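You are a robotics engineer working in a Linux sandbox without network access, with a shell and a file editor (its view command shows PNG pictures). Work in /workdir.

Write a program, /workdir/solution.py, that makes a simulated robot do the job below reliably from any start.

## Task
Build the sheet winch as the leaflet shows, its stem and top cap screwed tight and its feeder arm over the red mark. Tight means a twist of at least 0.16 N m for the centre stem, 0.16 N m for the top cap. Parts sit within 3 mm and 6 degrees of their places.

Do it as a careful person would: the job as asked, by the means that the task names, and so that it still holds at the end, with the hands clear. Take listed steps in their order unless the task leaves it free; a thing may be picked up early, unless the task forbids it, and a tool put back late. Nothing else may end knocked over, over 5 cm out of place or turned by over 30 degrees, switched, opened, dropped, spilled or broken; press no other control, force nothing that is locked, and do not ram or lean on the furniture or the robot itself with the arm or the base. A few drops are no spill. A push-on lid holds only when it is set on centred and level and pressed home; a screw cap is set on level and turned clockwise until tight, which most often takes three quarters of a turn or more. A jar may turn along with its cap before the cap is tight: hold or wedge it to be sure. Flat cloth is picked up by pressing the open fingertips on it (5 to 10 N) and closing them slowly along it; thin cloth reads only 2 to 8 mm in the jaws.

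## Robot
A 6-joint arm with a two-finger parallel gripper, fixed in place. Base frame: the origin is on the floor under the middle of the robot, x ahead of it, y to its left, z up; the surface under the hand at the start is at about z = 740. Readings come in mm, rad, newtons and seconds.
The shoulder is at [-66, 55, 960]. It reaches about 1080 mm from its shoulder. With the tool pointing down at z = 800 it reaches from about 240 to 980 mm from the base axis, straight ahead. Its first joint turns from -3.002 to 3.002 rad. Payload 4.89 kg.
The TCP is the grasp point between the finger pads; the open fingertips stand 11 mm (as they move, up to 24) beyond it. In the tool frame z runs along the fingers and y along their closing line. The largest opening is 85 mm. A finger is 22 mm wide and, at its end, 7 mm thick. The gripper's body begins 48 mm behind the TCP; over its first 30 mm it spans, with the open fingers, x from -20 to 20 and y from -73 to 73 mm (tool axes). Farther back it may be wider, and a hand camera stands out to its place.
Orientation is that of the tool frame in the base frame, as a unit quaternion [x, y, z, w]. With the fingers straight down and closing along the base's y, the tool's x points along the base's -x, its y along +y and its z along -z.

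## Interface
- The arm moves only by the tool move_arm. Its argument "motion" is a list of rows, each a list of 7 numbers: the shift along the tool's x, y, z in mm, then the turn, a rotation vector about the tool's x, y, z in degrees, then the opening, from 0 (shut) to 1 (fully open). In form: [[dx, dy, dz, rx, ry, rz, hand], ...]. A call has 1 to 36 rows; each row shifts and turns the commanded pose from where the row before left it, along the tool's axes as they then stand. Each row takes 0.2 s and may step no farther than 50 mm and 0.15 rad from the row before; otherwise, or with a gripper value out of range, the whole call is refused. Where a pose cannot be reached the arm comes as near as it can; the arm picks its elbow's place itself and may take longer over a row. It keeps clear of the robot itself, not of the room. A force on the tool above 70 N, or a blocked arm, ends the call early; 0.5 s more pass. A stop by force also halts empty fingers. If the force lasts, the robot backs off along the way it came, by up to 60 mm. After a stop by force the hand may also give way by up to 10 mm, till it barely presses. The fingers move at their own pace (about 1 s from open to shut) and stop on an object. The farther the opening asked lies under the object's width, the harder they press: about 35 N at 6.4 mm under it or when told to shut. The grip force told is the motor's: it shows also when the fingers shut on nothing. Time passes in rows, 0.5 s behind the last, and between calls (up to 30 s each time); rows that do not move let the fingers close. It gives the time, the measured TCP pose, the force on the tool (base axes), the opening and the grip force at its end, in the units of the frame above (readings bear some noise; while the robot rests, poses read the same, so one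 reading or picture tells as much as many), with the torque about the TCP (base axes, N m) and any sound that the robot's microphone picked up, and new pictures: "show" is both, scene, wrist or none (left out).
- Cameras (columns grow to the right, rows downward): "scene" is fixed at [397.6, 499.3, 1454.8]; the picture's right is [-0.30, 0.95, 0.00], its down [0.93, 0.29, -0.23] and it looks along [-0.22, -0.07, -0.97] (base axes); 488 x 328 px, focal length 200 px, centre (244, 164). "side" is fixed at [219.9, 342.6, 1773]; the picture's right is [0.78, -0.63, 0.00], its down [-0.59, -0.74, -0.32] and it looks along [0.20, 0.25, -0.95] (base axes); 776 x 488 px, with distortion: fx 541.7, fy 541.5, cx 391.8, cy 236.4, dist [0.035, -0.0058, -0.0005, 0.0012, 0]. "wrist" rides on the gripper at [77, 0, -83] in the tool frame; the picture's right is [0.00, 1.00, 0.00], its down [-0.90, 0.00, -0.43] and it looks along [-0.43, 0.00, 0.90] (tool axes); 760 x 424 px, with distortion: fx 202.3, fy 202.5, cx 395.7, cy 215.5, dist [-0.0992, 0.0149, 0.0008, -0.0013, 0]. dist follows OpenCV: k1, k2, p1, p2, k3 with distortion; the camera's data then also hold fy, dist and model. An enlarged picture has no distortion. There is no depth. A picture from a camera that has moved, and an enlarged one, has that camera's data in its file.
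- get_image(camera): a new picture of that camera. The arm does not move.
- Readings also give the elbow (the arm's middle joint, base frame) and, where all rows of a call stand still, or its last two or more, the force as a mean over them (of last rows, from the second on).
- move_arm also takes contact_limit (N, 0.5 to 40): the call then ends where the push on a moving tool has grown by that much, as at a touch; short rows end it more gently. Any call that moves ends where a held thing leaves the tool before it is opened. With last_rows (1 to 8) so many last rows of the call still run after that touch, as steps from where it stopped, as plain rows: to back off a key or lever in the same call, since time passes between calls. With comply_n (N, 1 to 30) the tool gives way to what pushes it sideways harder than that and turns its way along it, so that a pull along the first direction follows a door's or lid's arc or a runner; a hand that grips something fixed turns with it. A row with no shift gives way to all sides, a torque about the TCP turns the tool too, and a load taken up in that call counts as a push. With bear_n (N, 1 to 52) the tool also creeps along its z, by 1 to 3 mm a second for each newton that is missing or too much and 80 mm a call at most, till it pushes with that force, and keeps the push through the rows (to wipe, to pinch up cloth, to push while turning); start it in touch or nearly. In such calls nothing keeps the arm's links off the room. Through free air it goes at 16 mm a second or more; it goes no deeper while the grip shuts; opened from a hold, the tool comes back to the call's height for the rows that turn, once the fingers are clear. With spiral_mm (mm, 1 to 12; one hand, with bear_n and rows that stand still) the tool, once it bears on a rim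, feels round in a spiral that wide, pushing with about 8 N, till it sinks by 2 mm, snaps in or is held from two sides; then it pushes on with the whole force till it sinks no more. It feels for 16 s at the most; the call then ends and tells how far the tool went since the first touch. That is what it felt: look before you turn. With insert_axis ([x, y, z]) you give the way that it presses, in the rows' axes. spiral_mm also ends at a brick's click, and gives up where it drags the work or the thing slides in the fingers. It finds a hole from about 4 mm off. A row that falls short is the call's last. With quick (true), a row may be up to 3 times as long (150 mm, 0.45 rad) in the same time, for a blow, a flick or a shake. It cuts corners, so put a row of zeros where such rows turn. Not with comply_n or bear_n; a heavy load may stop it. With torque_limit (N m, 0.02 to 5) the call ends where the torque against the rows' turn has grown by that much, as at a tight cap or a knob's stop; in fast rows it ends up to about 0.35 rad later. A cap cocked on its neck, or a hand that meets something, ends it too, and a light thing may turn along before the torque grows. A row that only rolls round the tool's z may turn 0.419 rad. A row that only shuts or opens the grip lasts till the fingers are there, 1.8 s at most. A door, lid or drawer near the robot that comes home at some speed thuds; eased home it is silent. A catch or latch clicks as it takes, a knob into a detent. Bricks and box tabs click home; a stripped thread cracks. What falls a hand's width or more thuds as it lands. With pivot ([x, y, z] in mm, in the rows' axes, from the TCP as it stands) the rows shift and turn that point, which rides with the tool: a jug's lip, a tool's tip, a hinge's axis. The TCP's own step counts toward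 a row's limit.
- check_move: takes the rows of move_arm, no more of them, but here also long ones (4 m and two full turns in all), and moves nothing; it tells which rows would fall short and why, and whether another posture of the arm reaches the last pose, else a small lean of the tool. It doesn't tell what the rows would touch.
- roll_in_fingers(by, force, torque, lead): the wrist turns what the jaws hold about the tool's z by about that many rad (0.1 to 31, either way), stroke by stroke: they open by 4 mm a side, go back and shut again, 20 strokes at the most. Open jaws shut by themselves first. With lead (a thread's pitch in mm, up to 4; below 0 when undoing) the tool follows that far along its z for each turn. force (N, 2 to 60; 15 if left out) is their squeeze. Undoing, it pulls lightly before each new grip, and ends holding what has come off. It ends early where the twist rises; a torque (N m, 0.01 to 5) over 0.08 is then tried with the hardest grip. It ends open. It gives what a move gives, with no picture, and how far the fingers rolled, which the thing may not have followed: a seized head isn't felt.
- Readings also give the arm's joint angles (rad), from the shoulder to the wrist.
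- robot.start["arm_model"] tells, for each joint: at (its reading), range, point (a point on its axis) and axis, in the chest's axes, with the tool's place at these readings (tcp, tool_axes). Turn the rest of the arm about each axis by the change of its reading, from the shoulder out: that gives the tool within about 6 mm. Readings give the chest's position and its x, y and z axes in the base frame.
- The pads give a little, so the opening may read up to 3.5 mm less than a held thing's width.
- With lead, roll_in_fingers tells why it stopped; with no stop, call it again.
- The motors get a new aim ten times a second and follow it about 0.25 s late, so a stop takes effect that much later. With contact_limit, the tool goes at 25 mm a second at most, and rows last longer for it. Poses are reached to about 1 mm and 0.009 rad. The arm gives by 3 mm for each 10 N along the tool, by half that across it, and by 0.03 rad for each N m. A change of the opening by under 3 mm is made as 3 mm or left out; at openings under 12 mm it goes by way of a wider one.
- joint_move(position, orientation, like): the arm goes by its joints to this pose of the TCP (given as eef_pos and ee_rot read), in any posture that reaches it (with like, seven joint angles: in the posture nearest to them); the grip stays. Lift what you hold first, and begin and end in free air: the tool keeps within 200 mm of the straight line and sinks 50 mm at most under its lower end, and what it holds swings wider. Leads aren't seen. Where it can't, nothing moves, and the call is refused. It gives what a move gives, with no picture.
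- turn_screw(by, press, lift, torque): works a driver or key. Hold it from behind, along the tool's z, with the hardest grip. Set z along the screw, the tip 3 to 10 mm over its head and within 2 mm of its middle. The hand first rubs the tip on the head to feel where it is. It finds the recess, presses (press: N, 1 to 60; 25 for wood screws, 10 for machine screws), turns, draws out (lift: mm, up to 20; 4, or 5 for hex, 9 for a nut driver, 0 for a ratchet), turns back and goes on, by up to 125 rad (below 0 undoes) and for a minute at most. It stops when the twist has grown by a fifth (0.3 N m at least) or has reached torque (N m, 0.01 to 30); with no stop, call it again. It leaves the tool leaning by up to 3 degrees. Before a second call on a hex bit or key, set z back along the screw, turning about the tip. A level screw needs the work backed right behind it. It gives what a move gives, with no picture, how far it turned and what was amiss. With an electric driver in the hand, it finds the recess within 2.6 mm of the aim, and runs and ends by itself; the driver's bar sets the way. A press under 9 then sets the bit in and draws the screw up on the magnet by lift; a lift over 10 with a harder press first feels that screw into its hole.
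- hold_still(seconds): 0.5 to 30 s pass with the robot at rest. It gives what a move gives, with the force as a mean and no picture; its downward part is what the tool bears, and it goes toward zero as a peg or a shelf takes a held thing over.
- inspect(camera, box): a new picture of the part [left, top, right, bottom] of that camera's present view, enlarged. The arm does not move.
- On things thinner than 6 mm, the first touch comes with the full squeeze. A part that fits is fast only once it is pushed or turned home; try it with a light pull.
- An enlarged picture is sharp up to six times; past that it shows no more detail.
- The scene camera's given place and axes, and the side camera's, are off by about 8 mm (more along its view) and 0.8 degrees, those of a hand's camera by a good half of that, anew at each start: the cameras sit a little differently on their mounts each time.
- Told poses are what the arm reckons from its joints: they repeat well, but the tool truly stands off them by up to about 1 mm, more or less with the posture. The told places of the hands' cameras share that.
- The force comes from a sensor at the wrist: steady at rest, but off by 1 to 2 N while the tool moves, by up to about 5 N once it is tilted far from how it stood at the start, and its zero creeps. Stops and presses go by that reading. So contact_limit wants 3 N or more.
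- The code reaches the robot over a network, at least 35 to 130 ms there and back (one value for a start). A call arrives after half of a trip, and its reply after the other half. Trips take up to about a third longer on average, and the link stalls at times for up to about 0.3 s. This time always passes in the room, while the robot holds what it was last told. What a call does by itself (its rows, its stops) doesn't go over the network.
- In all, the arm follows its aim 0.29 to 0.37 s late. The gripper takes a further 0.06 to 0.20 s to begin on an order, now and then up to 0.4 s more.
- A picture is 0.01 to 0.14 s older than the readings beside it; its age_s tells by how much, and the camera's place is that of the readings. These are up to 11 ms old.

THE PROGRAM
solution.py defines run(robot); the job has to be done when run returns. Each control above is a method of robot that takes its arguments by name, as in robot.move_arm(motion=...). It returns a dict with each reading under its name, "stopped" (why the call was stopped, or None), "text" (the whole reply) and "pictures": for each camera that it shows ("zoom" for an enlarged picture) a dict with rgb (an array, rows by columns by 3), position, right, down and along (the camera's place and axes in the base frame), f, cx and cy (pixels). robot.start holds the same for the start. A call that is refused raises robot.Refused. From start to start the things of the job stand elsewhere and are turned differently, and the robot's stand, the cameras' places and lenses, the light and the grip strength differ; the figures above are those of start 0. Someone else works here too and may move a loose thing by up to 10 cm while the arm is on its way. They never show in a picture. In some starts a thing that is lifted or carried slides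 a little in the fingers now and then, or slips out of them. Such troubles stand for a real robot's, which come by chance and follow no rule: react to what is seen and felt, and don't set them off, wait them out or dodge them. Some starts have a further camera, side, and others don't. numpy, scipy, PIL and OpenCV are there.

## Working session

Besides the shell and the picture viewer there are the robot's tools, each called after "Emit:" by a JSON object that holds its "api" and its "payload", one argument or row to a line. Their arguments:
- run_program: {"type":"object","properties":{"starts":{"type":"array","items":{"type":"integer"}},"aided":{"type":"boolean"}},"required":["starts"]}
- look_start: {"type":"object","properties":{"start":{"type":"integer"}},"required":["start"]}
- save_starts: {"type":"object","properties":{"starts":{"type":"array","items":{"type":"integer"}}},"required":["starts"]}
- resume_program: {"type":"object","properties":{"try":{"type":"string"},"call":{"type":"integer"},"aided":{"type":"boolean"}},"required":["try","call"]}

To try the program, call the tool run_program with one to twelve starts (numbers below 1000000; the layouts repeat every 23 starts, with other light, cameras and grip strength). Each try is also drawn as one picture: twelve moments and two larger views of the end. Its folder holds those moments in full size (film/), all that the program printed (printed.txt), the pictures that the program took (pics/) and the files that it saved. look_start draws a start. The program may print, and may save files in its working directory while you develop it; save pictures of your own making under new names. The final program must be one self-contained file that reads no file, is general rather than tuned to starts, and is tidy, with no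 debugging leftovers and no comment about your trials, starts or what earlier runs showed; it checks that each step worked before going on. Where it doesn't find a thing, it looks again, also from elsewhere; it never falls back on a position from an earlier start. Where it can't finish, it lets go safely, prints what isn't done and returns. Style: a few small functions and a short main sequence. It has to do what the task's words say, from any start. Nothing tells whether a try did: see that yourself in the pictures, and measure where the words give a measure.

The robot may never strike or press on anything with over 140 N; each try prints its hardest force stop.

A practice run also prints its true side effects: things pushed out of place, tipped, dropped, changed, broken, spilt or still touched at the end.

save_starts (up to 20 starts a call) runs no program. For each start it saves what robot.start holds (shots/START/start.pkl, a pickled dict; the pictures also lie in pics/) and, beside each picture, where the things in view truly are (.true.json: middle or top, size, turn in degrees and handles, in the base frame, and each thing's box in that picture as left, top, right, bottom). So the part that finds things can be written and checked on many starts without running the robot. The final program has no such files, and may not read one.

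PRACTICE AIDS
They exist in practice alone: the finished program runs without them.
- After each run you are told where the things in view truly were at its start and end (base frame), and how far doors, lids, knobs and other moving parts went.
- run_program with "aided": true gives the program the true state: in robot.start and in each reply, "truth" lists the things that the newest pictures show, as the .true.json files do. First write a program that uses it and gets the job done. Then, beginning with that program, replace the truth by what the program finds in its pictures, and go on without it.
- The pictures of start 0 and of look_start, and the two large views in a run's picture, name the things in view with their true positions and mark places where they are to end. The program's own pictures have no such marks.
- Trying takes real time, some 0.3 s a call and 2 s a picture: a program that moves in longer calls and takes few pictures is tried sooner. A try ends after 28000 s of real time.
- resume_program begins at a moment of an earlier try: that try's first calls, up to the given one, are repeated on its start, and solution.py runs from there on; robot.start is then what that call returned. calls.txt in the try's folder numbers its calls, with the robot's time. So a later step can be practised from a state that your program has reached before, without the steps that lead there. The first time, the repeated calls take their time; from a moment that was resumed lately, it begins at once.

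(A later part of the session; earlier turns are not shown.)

```bash
cd /workdir; cat src/f_plan.py src/g_look.py
```

```text
# ---------------------------------------------------------------- planning

LEANS = (0, 10, 20, 30, 38, 45, 49, 53, 57, 61, 65, 78, 90, 105, 120, 135)
STEEPEST = 60


def balls(tools, opening):
    """Balls that fill the hand and the forearm at these tool poses: middles and radii, 18 for the pads first."""
    side, tip = opening / 2, tip_depth(opening)
    finger = [(x, side + 3.6, tip - back, 3.6) for x in (-7.5, 0, 7.5) for back in (3.6, 10, 17)]
    finger += [(sign * x, side + out, tip - back, radius) for sign in (1, -1)
               for x, out, back, radius in ((6, 6, 28, 6.5), (11, 9, 43, 8), (6, 24, 51, 9))]
    finger += [(0, side / 2 + 43, tip - 68, 14), (0, 58, -78, 16), (0, 25, -68, 21)]
    hand = np.array([(x, sign * y, z, radius) for x, y, z, radius in finger for sign in (1, -1)]
                    + [(0, 0, -68, 21), (0, 0, -105, 42), (0, 0, -145, 45), (0, 0, -190, 48), (0, 0, -242, 62),
                       (77, 0, -88, 24), (55, 0, -105, 18)])
    wrist, link, across = linkage(tools)
    end = wrist - 100 * link - 134 * across
    inward = unit([60, 0, 960] - end)
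    bend = np.arccos(np.clip(stretch(tools) / 817, 0, 1))[..., None]
    forearm = np.cos(bend) * inward + np.sin(bend) * unit(UP - inward[..., 2:] * inward)
    arm = np.stack([end + 134 * across, end + 67 * across, end, end + 90 * forearm, end + 180 * forearm], -2)
    return np.concatenate([carry(tools, hand[:, :3]), arm], -2), np.r_[hand[:, 3], 58, 50, 58, 48, 48]


def room(tools, opening, cloud):
    """For each tool pose: the gap between the pads and the cloud, and that of the rest to the cloud or the table."""
    middles, radii = balls(tools, opening)
    tree = cKDTree(cloud, balanced_tree=False)
    gaps = np.stack([tree.query(middles[..., k, :], distance_upper_bound=radius + 20)[0] - radius
                     for k, radius in enumerate(radii)], -1).clip(max=20)
    return gaps[..., :18].min(-1), np.minimum(gaps, middles[..., 2] - radii - TABLE)[..., 18:].min(-1)


def lowest(tools, opening):
    """The height of the hand's lowest point at these tool poses."""
    middles, radii = balls(tools, opening)
    return (middles[..., 2] - radii).min(-1)


def lifted(tools, heights):
    return np.array([raised(tools, height) for height in heights])


def slant(grasp):
    """The angle in degrees between the tool and a held part's axis: zero from above, 180 from below."""
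    return np.degrees(np.arctan2(grasp[..., 2, 0], -grasp[..., 2, 2]))


def pinches(kind):
    """Tool poses that pinch a part from its top's side, in the part's frame, and how good they are."""
    turns, tools, merits = spins(5 if kind.keyed else 10), [], []
    for lean in sorted({sign * lean for lean in LEANS for sign in (1, -1) if lean <= 90 or kind.height > 100}):
        offset, depth = np.clip(lean / 3, -7, 7), 8 * (abs(lean) > 70)
        pinch = pose(turn=[0, np.radians(180 + lean), 0]) @ pose([offset, 0, depth - tip_depth(kind.width)])
        for slide in (0, 12, 24, -10) if kind in (STEM, SHANK) else (0, 2, 4, -3, -6):
            height = kind.grip + slide + (11 - abs(offset)) * abs(np.sin(np.radians(lean)))
            tools.extend(turns @ raised(pinch, height))
            merits.extend([-10 * (lean > 40) - 6 * abs(slide) / np.sqrt(kind.height)] * len(turns))
    return np.array(tools), np.array(merits)


def grasp_options(kind, frame):
    """Tool poses that pinch a part with the pads level and clear of the table, and how good they are."""
    (tools, merits), tip = pinches(kind), tip_depth(kind.width)
    ends = [frame, frame @ kind.flip] if kind.height < 100 else [frame]
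    tools, merits = np.concatenate([end @ tools for end in ends]), np.tile(merits, len(ends))
    corners = np.array([(x, y * (kind.width / 2 + 3), tip) for x in (-11, 11) for y in (-1, 1)])
    tools[:, 2, 3] += np.maximum(TABLE + 0.4 - carry(tools, corners)[..., 2].min(1), 0)
    x, _, z = carry(np.linalg.inv(tools) @ frame, np.arange(*kind.waist, 0.5)[:, None] * UP).T
    touch = 0.5 * ((abs(x) < 10.5) & (z < tip - 0.2) & (z > tip - 36)).sum(0)
    leaning = np.maximum(abs(slant(tools)), abs(slant(kind.grasp(frame, tools))))
    good = (touch >= 2.5) & (tools[:, 2, 2] < -0.4) & (abs(tools[:, 2, 1]) < 0.25)
    good &= reachable(lifted(tools, (0, 45))).all(0)
    return tools[good], (merits - 0.4 * leaning + np.minimum(touch, 8) - 20 * abs(tools[:, 2, 1]))[good]


def ranked_grasps(cloud, kind, frame):
    """The grasps of a part that leave room for the hand, best first, as (tool pose, opening)."""
    (tools, merits), ranked = grasp_options(kind, frame), []
    cloud = cloud[apart(cloud, frame[:3, 3]) < 500]
    for margin in (14, 7, 24) if len(tools) else ():
        opening = min(kind.width + margin, 85)
        pads, rest = room(lifted(tools, (0, 4, 30, 70, 120)), opening, cloud)
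        own = np.minimum(*room(lifted(tools, (0, 8, 16, 28)), opening, carry(frame, kind.cloud)))
        fits = (pads.min(0) > 0) & (rest.min(0) > 3) & (own.min(0) > 0.5)
        ease = 3 * np.minimum(pads[1:].min(0), 7) + 0.6 * rest.min(0)
        worth = merits + ease - abs(margin - 14) / 2 - abs(roll(tools))
        ranked += [(worth[k], tools[k], opening) for k in np.flatnonzero(fits)]
    return [grasp[1:] for grasp in sorted(ranked, key=lambda grasp: -grasp[0])]


def plan_seating(cloud, part, grasp, present_roll):
    """How a held part is best turned on its seat, and how far above it the hand has to let go; or None."""
    kind, lifts = part.kind, np.arange(0, part.entry + 20, 3)
    frames = part.seat @ spins(360 if kind.keyed else 15)
    frames = frames[reachable(lifted(frames @ grasp, (0, part.entry + 20))).all(0)]
    if not len(frames) or abs(slant(grasp)) > STEEPEST:
        return None
    pads, rest = room(lifted(frames @ grasp, lifts), min(kind.width + 8, 85), cloud)
    free = np.minimum.accumulate(((pads > -0.5) & (rest > 3))[::-1])[::-1]
    stops, each, rolls = np.minimum((~free).sum(0), len(lifts) - 3), np.arange(len(frames)), roll(frames @ grasp)
    worth = (2 * np.minimum(pads[stops + 2, each], 8) + 0.3 * rest[stops, each] - lifts[stops]
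             - abs(rolls - present_roll) - 5 * (abs(rolls) > 2.6))
    choice = worth.argmax()
    return (frames[choice], lifts[stops[choice]]) if lifts[stops[choice]] < part.entry - 9 else None


def seating_grasp(cloud, part, frame, grasps):
    """The best of these grasps from which the part can go on its seat; or None."""
    grasps = [grasp for grasp in grasps if abs(slant(part.kind.grasp(frame, grasp[0]))) < STEEPEST]
    for tool, opening in grasps[:40]:
        if plan_seating(cloud, part, part.kind.grasp(frame, tool), roll(tool)):
            return tool, opening
    return None


def plan_laying(bench, cloud, part, grasp, tilt, choosy=True):
    """A free place where a held part can be put down at this tilt, and (if choosy) taken again; or None."""
    kind, lean = part.kind, slant(grasp) - np.copysign(tilt, slant(grasp))
    if abs(lean) > STEEPEST:
        return None
    lying = pose(turn=[0, np.radians(180 + lean), 0]) @ np.linalg.inv(grasp)
    lying = pose([*-kind.middle(lying)[:2], TABLE - carry(lying, kind.cloud)[:, 2].min()]) @ lying
    spots = grid(bench.base[:3, 3] * [1, 1, 0], 320, 25).reshape(-1, 3)
    spots = spots[[bench.on_table(spot, 90) for spot in spots]]
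    gaps = cKDTree(cloud[:, :2]).query(spots[:, :2])[0]
    spots = spots[np.argsort(abs(np.hypot(*spots.T[:2]) - 600) / 10 - np.minimum(gaps, kind.reach + 60))[:20]]
    places = np.concatenate([pose(spot) @ spins(30) @ lying for spot in spots])
    tools, opening = places @ grasp, min(kind.width + 8, 85)
    fits = (reachable(lifted(tools, (0, 45))).all(0) & (abs(roll(tools)) < 2.6) & (lowest(tools, opening) > TABLE)
            & (np.minimum(*room(tools, opening, cloud)) > 5))
    for place in places[fits][:24]:
        if not (choosy and 80 < tilt < 120) or seating_grasp(cloud, part, place, ranked_grasps(cloud, kind, place)):
            return place
    return None


def plan_grasp(bench, part):
    """The best grasp from which a part can go on its seat, or else be put down in a better way; or None."""
    kind, frame, cloud = part.kind, part.frame, np.concatenate([bench.cloud(but=part), part.bumps])
    grasps = ranked_grasps(cloud, kind, frame)
    direct = seating_grasp(cloud, part, frame, grasps)
    for tilt in kind.lays() if direct is None else ():
        near = [grasp for grasp in grasps if abs(abs(slant(kind.grasp(frame, grasp[0]))) - tilt) < STEEPEST - 6]
        for tool, opening in near[:12]:
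            if plan_laying(bench, cloud, part, kind.grasp(frame, tool), tilt) is not None:
                return tool, opening
    return direct


def plan_drag(bench, part):
    """A level shift that takes a part away from its neighbours, and a pose of the shut fingers on its top."""
    cloud, points = bench.cloud(but=part), carry(part.frame, part.kind.cloud)
    middle, tops = points.mean(0), points[points[:, 2] > points[:, 2].max() - 2]
    tree = cKDTree(cloud[cloud[:, 2] > points[:, 2].min() + 2])
    tops = np.concatenate([tops[::len(tops) // 12 + 1], tops.mean(0, keepdims=True)])
    alongs = [-UP] + [unit(lean * side - UP) for lean in (0.3, 0.7) for side in heading(np.arange(8) * np.pi / 4)]
    tools = np.array([tool_pose(top - tip_depth(0) * along, along, angle)
                      for top in tops for along in alongs for angle in np.arange(-2.4, 2.5, 0.8)])
    tips = tools[:, :3, 3] + tip_depth(0) * tools[:, :3, 2]
    on_top = cKDTree(tops).query(tips)[0] < 1
    tools, tips = tools[on_top], tips[on_top]

    def freedom(shift):
        gaps = [min(tree.query(points + share * shift)[0].min(), 40) for share in (0.15, 0.5, 1)]
        return sum(gaps) - abs(apart(middle + shift, 0) - 600) / 10 - 100 * (not bench.on_table(middle + shift, 30))

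    for shift in sorted(45 * heading(np.radians(np.arange(0, 360, 15))), key=freedom)[:-7:-1] if len(tools) else ():
        way = np.array([pose(step) @ tools for step in (60 * UP, 30 * UP, 0 * UP, shift / 2, shift)])
        gaps = np.minimum(*room(way, 0, cloud)).min(0)
        worth = np.minimum(gaps, 8) - 30 * tools[:, 2, 2] - apart(tips, middle) / 5
        fits = np.flatnonzero((gaps > 0.5) & reachable(way).all(0))
        if len(fits):
            return shift, tools[fits[worth[fits].argmax()]]
    raise Trouble(f"the hand can't get at the {part.kind.name}")


# ---------------------------------------------------------------- getting about and looking

CLEAR_HEIGHT = 920.0
SURVEY_HEIGHT = 1060.0


def travel(arm, bench, goal):
    """Goes up, across and down to the goal: above all the parts, but with a load no higher than need be."""
    held = carry(np.linalg.inv(arm.load.grasp), arm.load.kind.cloud[::3]) if arm.load else np.zeros((1, 3))
    cloud = bench.cloud()
    tree = cKDTree(cloud)

    def above(tool, floor):
        low = min(lowest(tool, arm.opening), carry(tool, held)[:, 2].min())
        return at_height(tool, tool[2, 3] + max(floor - low, 0))

    for floor in np.arange(TABLE + 55 if arm.load else CLEAR_HEIGHT, CLEAR_HEIGHT + 101, 25):
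        first, last = above(arm.aim, floor), above(raised(goal, 20 * bool(arm.load)), floor)
        tools = np.array([first] + path(first, last, 15))
        points = carry(tools, held)
        gaps = (*room(tools, arm.opening, cloud), tree.query(points, distance_upper_bound=30)[0],
                points[..., 2] - TABLE - 20)
        if min(gap.min() for gap in gaps) > 16:
            break
    arm.go(first, first, last, last, goal)


def find_disc(view, half, cell):
    """The middle of the base's brass disc in a picture; or None."""
    rim, daylight = circle(DISC.radius, TABLE + 22), np.array([185, 180, 170], np.float32)
    pattern = pieces_of(rim), np.ones(len(rim) - 1), circle(45, TABLE + 22)
    for shift, _ in match(view, [pattern], lambda rgb: is_colour("brass", daylight, rgb), half, cell):
        return shift + (TABLE + 22) * UP
    return None


def find_base(arm):
    """Looks about for the base. Gives its rough pose, with the red mark toward -y."""
    arm.go(at_height(arm.aim, max(arm.aim[2, 3], SURVEY_HEIGHT)))
    start = arm.aim[:3, 3]
    for swing in (0, -0.6, 0.6, -1.2, 1.2):
        spot = carry(pose(turn=swing * UP), start[None])[0]
        arm.go(tool_pose(spot, -UP, 0))
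        middle = find_disc(arm.look(spot * [1.25, 1.25, 0] + TABLE * UP, 500), 500, 2)
        if middle is None:
            continue
        arm.go(tool_pose([*middle[:2], SURVEY_HEIGHT], -UP, 0))
        view = arm.look(middle, 120)
        middle = find_disc(view, 120, 1)
        if middle is not None:
            angles = np.radians(np.arange(360))
            colours = view.colours(middle - 15 * UP + heading(angles)[:, None] * np.c_[[62, 66, 70]]).mean(1) + 1
            redness = np.log(colours[:, 0] / colours[:, 1])
            marked = redness > np.median(redness) + 0.35
            if marked.sum() > 3:
                return pose(middle, (np.arctan2(*heading(angles[marked]).sum(0)[1::-1]) + np.pi / 2) * UP)
    raise Trouble("the winch's base was not found")


def calibrate(arm, base):
    """Views the base from several sides, and works out how the camera sits and where the base truly is."""
    views, marks = [], circle(45, 0)[::8]
    for aside, height, angle in ((-150, 1000, 0), (150, 1000, 0), (0, 980, 2.1), (0, 830, 2.1), (0, 830, 0),
                                 (0, 830, -2.1), (0, 980, -2.1), (0, 980, 0)):
        arm.go(tool_pose([*carry(base, np.array([[aside, 0, 0]]))[0, :2], height], -UP, angle))
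        view = arm.look(base[:3, 3], 70)
        middle = find_disc(view, 90, 1)
        if middle is not None:
            views.append((view, pose(middle - base[:3, 3]) @ base))
    if len(views) < 5:
        raise Trouble("the winch's base could not be measured")

    def base_at(state):
        return pose([*state[6:8], base[2, 3]], state[8] * UP)

    def misfit(state):
        arm.mount[:] = state[:6]
        errors = [view.project(carry(base_at(state), marks)) - pixels for (view, _), pixels in zip(views, seen)]
        return np.r_[np.ravel(errors), state[:6] / [5, 5, 5, 0.01, 0.01, 0.01]]

    state = np.r_[arm.mount, base[:2, 3], np.arctan2(base[1, 0], base[0, 0])]
    for _ in range(2):
        doubt, windows = [2, 2, 8, 0, 0, 0.05], (3, 2, 2, 1, 1, 0.5, 0.5)
        seen = [view.project(carry(refine(DISC, frame, [view], doubt, windows)[0], marks)) for view, frame in views]
        state = least_squares(misfit, state, x_scale="jac", loss="soft_l1").x
        arm.mount[:] = state[:6]
        views = [(view, base_at(state)) for view, _ in views]
    plate = [view.colours(carry(frame, circle(70, -15))[None])[0] for view, frame in views]
    return Bench(base_at(state), np.median(np.concatenate(plate), 0))


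def survey(arm, bench, shift=(0, 0, 0)):
    """Pictures of the whole bench from above."""
    views = []
    for along in (475, 285, 95, -95, -285, -475):
        points = np.array([[along - 77, 20, 0], [along, -130, -15], [along, 170, -15]])
        spot, near, far = carry(bench.base, points + shift)
        travel(arm, bench, facing([*spot[:2], SURVEY_HEIGHT], bench.base[:3, 0]))
        views += [arm.look(near, 175), arm.look(far, 175)]
    return views


def lookouts(bench, point, top=TABLE):
    """Two tool poses from which the camera sees a point from above and from aside, well over this height."""
    options, cloud = [], bench.cloud()
    for angle in (0, 0.75, -0.75, 1.5, -1.5, 2.3, -2.3):
        above = tool_pose([*point[:2], max(CLEAR_HEIGHT, top + 15) + 30], -UP, angle)
        tools = np.array([above @ pose([aside, 0, 0]) for aside in (-77, 50)])
        excess = max(stretch(tools).max() - FULL_STRETCH, crowding(tools).max())
        options.append((min(room(tools, 85, cloud)[1].min(), 15) - excess - abs(angle), tools))
    return [tool_pose(tool[:3, 3], -UP, roll(tool)) for tool in best(options)[1]]


def seek(arm, bench, part, places):
    """Looks closely at places, each with a pose that is expected there or None, till it finds the part."""
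    fits = [(0.28, None)]
    for place, expected in places:
        middle, views = place + 8 * UP if expected is None else part.kind.middle(expected), []
        for tool in lookouts(bench, middle, place[2] + part.kind.height):
            travel(arm, bench, tool)
            views.append(arm.look(middle, part.kind.reach + 40))
        fits.append(bench.identify(part.kind, views, place, expected))
        if fits[-1][0] > 0.45:
            break
    part.frame = best(fits)[1]


def seek_missing(arm, bench, views):
    for part in bench.missing():
        seek(arm, bench, part, bench.strays(part.kind, views)[:3])


def take_stock(arm, bench):
    """Finds the fixed things and the parts; the small pins last, where nothing else explains the pictures."""
    views = survey(arm, bench)
    bench.map_fixed_things(views)
    bench.search([part for part in bench.parts if part.kind is not PIN], views)
    bench.search(bench.missing(), views)
    seek_missing(arm, bench, views)


def places(arm, bench, part, expected, view):
    """Where to look for a part, the likeliest places first."""
    kind, seat = part.kind, part.seat
    if expected is not None:
        yield kind.foot(expected), expected
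    yield from bench.strays(kind, [view])[:4]
    yield seat[:3, 3], seat
    yield from bench.strays(kind, survey(arm, bench))[:6]
    for spot in carry(bench.base, np.array([(x, y, -15) for x in (-45, 45) for y in (-45, 45)])):
        yield spot, None
    for lift in np.arange(part.entry, 20, -30):
        yield seat[:3, 3] + (lift - 15) * UP, None
    for shift in ((95, 70, 0), (-50, -90, 0)):
        yield from bench.strays(kind, survey(arm, bench, shift))[:6]


def locate(arm, bench, part):
    """Finds a part and its neighbours afresh. One that was lost is sought under the hand first."""
    expected = part.frame
    middle = np.r_[arm.tool[:2, 3] if expected is None else part.kind.middle(expected)[:2], TABLE + 8]
    travel(arm, bench, lookouts(bench, middle)[0])
    view, arm.opening, part.frame = arm.look(middle, 140), 85, None
    bench.refresh(view)
    seek(arm, bench, part, places(arm, bench, part, expected, view))
    if part.frame is None:
        raise Trouble(f"the {part.kind.name} was not found")
    seek_missing(arm, bench, [view])
```

```bash
cd /workdir; cat src/h_work.py
```

```text
# ---------------------------------------------------------------- handling the parts

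SQUEEZE = 12.0
TWISTS = {STEM: (0.25, 0.25, 0.25, 0.21, 0.19), CAP: (0.22, 0.22, 0.22, 0.2, 0.19)}
THREAD = 7.5
ROUNDS = 24
PATIENCE = 1500.0


class Load:
    """A held part: its kind, and the tool's pose in its frame."""

    def __init__(self, kind, grasp):
        self.kind, self.grasp = kind, grasp


def close_on(arm, kind, tool):
    """Lowers the open fingers gently to the tool pose and shuts them. Tells whether they hold the part."""
    opening = arm.opening
    arm.settle(raised(tool, 40), 20 * UP)
    for deeper in (0, 1.5):
        if arm.feel((tool[2, 3] - deeper - arm.tool[2, 3]) * UP, step=5):
            if arm.tool[2, 3] > tool[2, 3] + 4:
                return False
            arm.go(raised(arm.aim, 2))
        arm.grip(kind.width - SQUEEZE)
        if abs(arm.width - kind.width) < 3.5:
            return True
        arm.grip(opening)
    return False


def pick(arm, bench, part, tool, opening):
    """Takes a part with the planned grasp and lifts it."""
    kind, frame, arm.opening = part.kind, part.frame, opening
    travel(arm, bench, raised(tool, 40))
    view = arm.look(kind.spots(frame).mean(0), (kind.radius if frame[2, 2] > 0.7 else kind.reach) + 25)
    view.cover(bench.solids(but=part))
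    score, seen = bench.score(kind, frame, [view])
    if score < 0.1 or np.linalg.norm(kind.middle(seen) - kind.middle(frame)) > 6:
        raise Trouble(f"the {kind.name} is not where it was")
    shift = pose(((seen - frame) @ np.linalg.inv(frame) @ tool)[:3, 3] * [1, 1, 0])
    if not close_on(arm, kind, shift @ tool):
        part.bumps = np.concatenate([part.bumps, balls(arm.tool, opening)[0][:18]])
        raise Trouble(f"the fingers did not get hold of the {kind.name}")
    arm.load, part.frame = Load(kind, kind.grasp(shift @ frame, arm.tool)), None
    swings = kind is DRUM and frame[2, 2] < 0.7
    arm.go(raised(arm.aim, 110 if swings else 35), step=12)
    if swings:
        regard(arm, 1.8)


def regard(arm, swing=0.8):
    """Measures in a picture how the held part sits in the fingers; a tall one may have swung by so much."""
    kind = arm.load.kind
    if not arm.holds():
        raise Trouble(f"the {kind.name} slipped out of the fingers")
    frame, pinch = arm.tool @ np.linalg.inv(arm.load.grasp), arm.tool @ pose((tip_depth(kind.width) - 4) * UP)
    view = arm.look(kind.middle(frame), max(kind.radius, kind.height / 2) + 15)
    sizes = np.r_[0.08, np.arange(0.2, swing if kind.height > 100 else 0.3, 0.12)]
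    pitches = np.r_[0, np.outer(sizes, (-1, 1)).ravel()]
    starts = [pose(-slide * UP) @ pinch @ pose(turn=[0, pitch, 0]) @ np.linalg.inv(pinch) @ frame
              for slide in (0, 4, 8) for pitch in pitches]
    doubt = [2, 0.3, 2, 0.005, 0.05, 0.1 * kind.keyed]
    fits = [refine(kind, start, [view], doubt, axes=arm.tool[:3, :3]) for start in starts]
    frame, share = max(fits, key=lambda fit: fit[1] + 0.02 * (fit is fits[0]))
    if share > 0.2:
        arm.load.grasp = np.linalg.inv(frame) @ arm.tool


def release(arm, part, frame):
    """Lets go of the held part, which is then expected at this pose."""
    if not arm.holds():
        raise Trouble(f"the {part.kind.name} slipped out of the fingers")
    arm.grip(part.kind.width + 8)
    arm.load, part.frame = None, frame


def lay_down(arm, bench, part):
    """Puts the held part down on a free place, as nearly upright as the hand can."""
    regard(arm)
    kind, grasp, cloud = part.kind, arm.load.grasp, bench.cloud()
    for tilt, choosy in [(tilt, True) for tilt in kind.lays()] + [(abs(slant(grasp)), False)]:
        place = plan_laying(bench, cloud, part, grasp, tilt, choosy)
        if place is not None:
            travel(arm, bench, raised(place @ grasp, 25))
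            arm.feel(-40 * UP, force=4)
            return release(arm, part, place)
    raise Trouble(f"there is no free place to put the {kind.name} down")


def drag(arm, bench, part):
    """Bears lightly on a part that the fingers can't get round, and draws it into the open."""
    shift, tool = plan_drag(bench, part)
    arm.opening, part.bumps = 0, part.bumps[:0]
    travel(arm, bench, raised(tool, 25))
    if arm.feel(-40 * UP):
        arm.go(raised(arm.aim, -1.5))
        arm.feel(shift, force=15)
        part.frame = pose(shift) @ part.frame


def set_on(arm, bench, part):
    """Lowers the held part onto its seat, as far as the hand can follow it, and lets go."""
    kind, entry, cloud = part.kind, part.entry, bench.cloud()
    plan = plan_seating(cloud, part, arm.load.grasp, roll(arm.aim))
    for aside in [np.zeros(3)] * 2 + list(1.3 * heading(np.radians([0, 120, 240, 60, 180, 300]))):
        if plan:
            travel(arm, bench, raised(plan[0] @ arm.load.grasp, entry + 15))
            regard(arm)
            plan = plan_seating(cloud, part, arm.load.grasp, roll(arm.aim))
        if not plan:
            raise Trouble(f"the {kind.name} has to be taken another way")
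        tool, lift = pose(aside) @ plan[0] @ arm.load.grasp, plan[1]
        if np.linalg.norm(step_between(arm.aim, tool)[1]) > 0.15:
            travel(arm, bench, raised(tool, entry + 15))
        arm.settle(raised(tool, entry), np.linalg.inv(arm.load.grasp)[:3, 3])
        arm.feel((lift - entry - 2 * (lift == 0)) * UP, force=6, step=3)
        if not arm.holds() or arm.tool[2, 3] < tool[2, 3] + lift + (THREAD if kind in TWISTS else 2.5):
            return release(arm, part, part.seat)
        arm.go(raised(tool, entry + 15), step=15)
    raise Trouble(f"the {kind.name} would not go on")


def screw(arm, bench, part):
    """Takes a threaded part from above and turns it tight; a little less so if the fingers slip on it."""
    kind = part.kind
    tool = tool_pose(part.seat[:3, 3] + ((100 if kind is STEM else 9) + tip_depth(kind.width)) * UP, -UP, 0)
    arm.opening = kind.width + 14
    travel(arm, bench, raised(tool, 45))
    arm.settle(raised(tool, 40), 20 * UP)
    if arm.feel(-40 * UP, step=5):
        raise Trouble(f"the fingers met the {kind.name}")
    for twist in TWISTS[kind]:
        stopped = arm.read(arm.robot.roll_in_fingers(by=13, force=20, torque=twist, lead=1.5)) or ""
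        arm.aim, arm.opening = arm.tool, min(arm.width, 85)
        if "torque asked" in stopped:
            part.tight, part.frame = True, part.seat
            return
    raise Trouble(f"the {kind.name} did not turn tight")


def free_hand(arm, bench, part):
    if arm.load and arm.holds():
        lay_down(arm, bench, part)
    arm.load = None


def advance(arm, bench, part):
    """Looks where a part is, and does what is due next."""
    free_hand(arm, bench, part)
    locate(arm, bench, part)
    threaded = part.kind in TWISTS
    if part.is_seated(3) and (part.tight or not threaded):
        part.fitted, part.frame = True, part.seat
    elif threaded and (part.tight or part.is_seated(THREAD + 1)):
        screw(arm, bench, part)
    else:
        if part.kind in (SHAFT, SHANK):  # Lifted by its head, a lying shaft would swing in the fingers.
            part.kind = SHAFT if part.frame[2, 2] > 0.8 else SHANK
        plan = plan_grasp(bench, part)
        if plan is None:
            return drag(arm, bench, part)
        pick(arm, bench, part, *plan)
        set_on(arm, bench, part)


def fit(arm, bench, part):
    """Works on a part till it is seen to be fitted."""
    deadline = arm.time + PATIENCE
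    for _ in range(ROUNDS):
        try:
            advance(arm, bench, part)
        except (Trouble, arm.robot.Refused) as trouble:
            print(f"Trying again: {trouble}.")
        if part.fitted:
            return
        if arm.time > deadline:
            break
    free_hand(arm, bench, part)
    raise Trouble(f"the {part.kind.name} could not be fitted")


def run(robot):
    arm, done = Arm(robot), 0
    try:
        bench = calibrate(arm, find_base(arm))
        take_stock(arm, bench)
        for part in bench.parts:
            fit(arm, bench, part)
            done += 1
        print("The winch is built.")
    except (Trouble, robot.Refused) as trouble:
        print(f"Stopped: {trouble}. Not fitted: {', '.join(kind.name for kind, *_ in STEPS[done:])}.")
    arm.follow(path(arm.aim, at_height(arm.aim, SURVEY_HEIGHT)))
```

```bash
cd /workdir; ls runs | tail -30; ls runs/024_start19; tail -40 runs/024_start19/calls.txt | cut -c1-220; cat runs/024_start18/calls.txt | cut -c1-300; cat dev/dbg.py; cat dev/e13.py; cat dev/mk.sh
```

```text
019_start4
019_start5
019_start7
020_start7
021_start0
022_start0
023_start23
023_start24
023_start25
023_start26
023_start27
023_start28
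023_start29
023_start30
023_start31
023_start32
023_start33
023_start34
024_start12
024_start13
024_start14
024_start15
024_start16
024_start17
024_start18
024_start19
024_start20
024_start21
024_start22
024_start28
calls.txt
film
film.png
pics
printed.txt
solution.py
519 1048.5 s inspect
520 1052.3 s move_arm
521 1052.4 s inspect
522 1054.5 s move_arm
523 1054.6 s inspect
524 1057.0 s move_arm
525 1057.1 s inspect
526 1064.0 s move_arm
527 1064.0 s inspect
528 1065.3 s move_arm
529 1066.5 s move_arm
530 1067.6 s move_arm
531 1068.8 s move_arm
532 1070.0 s move_arm
533 1072.4 s move_arm
534 1073.8 s move_arm
535 1075.3 s move_arm
536 1078.7 s move_arm
537 1078.8 s inspect
538 1080.4 s move_arm
539 1082.8 s move_arm
540 1084.1 s move_arm
541 1086.5 s move_arm
542 1086.6 s inspect
543 1089.3 s move_arm
544 1089.4 s inspect
545 1091.8 s move_arm
546 1091.9 s inspect
547 1094.8 s move_arm
548 1096.0 s move_arm
549 1098.3 s move_arm
550 1154.3 s roll_in_fingers
551 1193.5 s roll_in_fingers
552 1195.7 s move_arm
553 1195.8 s inspect
554 1198.3 s move_arm
555 1198.4 s inspect
556 1200.9 s move_arm
557 1201.0 s inspect
558 1202.8 s move_arm
1 1.2 s move_arm
2 4.2 s move_arm
3 4.2 s inspect
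4 5.9 s move_arm
5 7.0 s move_arm


# ======== debug harness
import time, pickle, functools, traceback
np.set_printoptions(suppress=True,precision=1,linewidth=220)
class DBG: t=0; truth={}; log=[]; tag=''; n=0; t0=time.time(); pics=0; bench=None; limit=3600
def say(*a):
    with open('log.txt','a') as f: print(f'[{DBG.t:5.0f} {time.time()-DBG.t0:5.0f}]',*a,file=f)
TN={'gear':'winch gear','bearing':'roller bearing','red spacer':'bearing spacer','drum':'ribbed drum'}
def tr(kind,F):
    m=carry(F,np.array([[10.3,0,-7]]))[0] if kind is FEEDER else kind.middle(F)
    L=[t for t in DBG.truth.get('last',[]) if t['name']==TN.get(kind.name,kind.name)]
    if not L: return 'no-truth'
    t=min(L,key=lambda t:np.linalg.norm(m-t['centre'])); return f"true-est {np.array(t['centre'])-m} tilt {t['tilt']} yaw {t['yaw']} z {t['foot_top_z']}"
def tilt(F): return round(float(np.degrees(np.arccos(np.clip(F[2,2],-1,1)))))
_read=Arm.read
def _r(self,reply):
    DBG.t=reply['time']; DBG.reply=reply; s=_read(self,reply)
    snd=[l for l in reply['text'].split('\n') if 'sound' in l or 'heard' in l]
    if s or snd: say('    stop:',(s or '').replace('the force on the tool changed by as much as was asked; the commanded pose now lies on the row\'s line, as far along as the tool got','touch')[:120],'F',self.force,'z',round(self.tool[2,3],1),'w',self.width,snd or '')
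    return s
Arm.read=_r
_vi=View.__init__
def _i(self,picture,*a):
    _vi(self,picture,*a); self.pic={k:(cv2.imencode('.jpg',v[...,::-1],[1,96])[1] if k=='rgb' else v) for k,v in picture.items()}
View.__init__=_i
_look=Arm.look
def _l(self,point,span):
    if time.time()-DBG.t0>DBG.limit: raise SystemError('out of time')
    v=_look(self,point,span); DBG.log.append(dict(tag=DBG.tag,t=DBG.t,pic=v.pic,tool=v.tool,target=np.array(point),mount=self.mount.copy(),truth=DBG.truth.get('last'),state=[(p.frame,p.fitted) for p in DBG.bench.parts] if DBG.bench else None)); DBG.view=v; return v
Arm.look=_l
class Spy:
    def __init__(s,r): s.r=r; s.start=r.start; s.Refused=r.Refused
    def __getattr__(s,k):
        f=getattr(s.r,k)
        def g(**a):
            o=f(**a)
            if k=='inspect': DBG.truth['last']=o.get('truth') or []
            if k=='roll_in_fingers': say('    roll:',o['text'][o['text'].find('fingers rolled'):].replace('\n',' | ')[:200])
            return o
        return g
def wrap(name,after=None):
    f=globals()[name]
    def g(*a,**k):
        old=DBG.tag; DBG.tag=name
        try: r=f(*a,**k)
        finally: DBG.tag=old
        if after: after(r,*a,**k)
        return r
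    globals()[name]=g
def lean(G): return round(float(slant(G)),1)
def note(kind,F): DBG.log[-1].setdefault('items',[]).append((kind.name,F))
wrap('find_base',lambda r,arm:say('base',r[:3,3]))
def _c(b,arm,base): DBG.bench=b; DBG.log[-1]['bench']=(b.base,b.white); say('calibrated',b.base[:3,3],round(np.degrees(np.arctan2(b.base[1,0],b.base[0,0])),2),arm.mount[:3],np.degrees(arm.mount[3:]).round(2).tolist())
wrap('calibrate',_c)
def _s(r,arm,b):
    DBG.log[-1]['fixed']=(b.outline,b.leaflet,b.blocks); say('stock missing',[p.kind.name for p in b.missing()],'leaflet',b.leaflet is not None)
wrap('take_stock',_s)
wrap('survey',lambda *a:say('  survey'))
wrap('seek'); wrap('locate'); wrap('screw')
_id=Bench.identify
def _ident(self,kind,views,place,expected):
    t=time.time(); s,F=_id(self,kind,views,place,expected); DBG.log[-1]['ident']=(kind.name,place,expected,s,F)
    if F is not None: note(kind,F); DBG.log[-2]['items']=[(kind.name,F)]
    say(f'  ident {kind.name} {"exp" if expected is not None else "any"} {place.round()} {s:.2f}',*([f'tilt {tilt(F)}',tr(kind,F)] if F is not None else []),f'({time.time()-t:.0f}s)'); return s,F
Bench.identify=_ident
_rfr=Bench.refresh
def _refresh(self,view):
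    old=[p.frame for p in self.parts]; _rfr(self,view)
    for p,F in zip(self.parts,old):
        if F is not None and (p.frame is None or np.linalg.norm(p.frame[:3,3]-F[:3,3])>10): say('  refresh:',p.kind.name,'gone' if p.frame is None else 'moved',tr(p.kind,F if p.frame is None else p.frame))
Bench.refresh=_refresh
_fit=fit
def fit(arm,b,part): say(f'== {b.parts.index(part)} {part.kind.name}'); _fit(arm,b,part)
wrap('pick',lambda r,arm,b,p,tool,op:(say('  picked slant',lean(arm.load.grasp),'tool',lean(tool),'open',op,'w',arm.width,'roll',round(float(roll(tool)),2),'grasp',arm.load.grasp[:3,3],'score %.2f'%DBG.score[0],tr(p.kind,DBG.score[1])),note(p.kind,DBG.score[1])))
_sc=Bench.score
def _score(self,*a): DBG.score=_sc(self,*a); return DBG.score
Bench.score=_score
_rf=refine
def refine(*a,**k): r=_rf(*a,**k); DBG.shares.append(r[1]); return r
DBG.shares=[]
_regard=regard
def regard(arm,*a):
    G0=arm.load.grasp; k=arm.load.kind; DBG.tag='regard'; n0=len(DBG.shares); _regard(arm,*a); G=arm.load.grasp; DBG.log[-1]['grasp']=(k.name,G0)
    F=arm.tool@np.linalg.inv(G); note(k,F); d=np.linalg.inv(G)[:3,3]-np.linalg.inv(G0)[:3,3]
    say('  in hand: moved',d,'slant',lean(G),'share %.2f/%.2f'%(DBG.shares[n0],max(DBG.shares[n0:])),tr(k,F))
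wrap('release',lambda r,arm,p,F:say('  released z',round(arm.tool[2,3],1),'tilt',tilt(F),'F',arm.force))
_T=Trouble.__init__
def _ti(self,m): _T(self,m); say('!! TROUBLE',m)
Trouble.__init__=_ti
wrap('lay_down',lambda r,*a:say('  laid down'))
_run=run
def run(robot):
    DBG.t0=time.time()
    try: _run(Spy(robot))
    except BaseException: say(traceback.format_exc()); print(traceback.format_exc()[-300:])
    n=sum(p.fitted for p in DBG.bench.parts); print('end',n); say('end',n); pickle.dump(DBG.log,open('log.pkl','wb'))
print=lambda *a,_p=print,**k: _p(*a,**k) if k or not str(a[0]).startswith('Trying') else None
wrap('drag',lambda r,arm,b,p:say('  dragged',p.kind.name,'tool',lean(arm.tool),'F',arm.force))

# ---- resumed: only some parts are fitted
DBG.limit=1500
def _run2(robot):
    st=dict(robot.start); st['pictures']=robot.get_image(camera='wrist')['pictures']; robot.start=st
    arm=Arm(robot); arm.opening=85; arm.go(at_height(arm.aim,1000)); bench=calibrate(arm,find_base(arm)); take_stock(arm,bench)
    for k in PARTS:
        try: fit(arm,bench,bench.parts[k])
        except Trouble: pass
_run=_run2
cd /workdir; cat src/[a-y]_*.py dev/dbg.py $@ > solution.py; python -m py_compile solution.py && wc -l solution.py
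```

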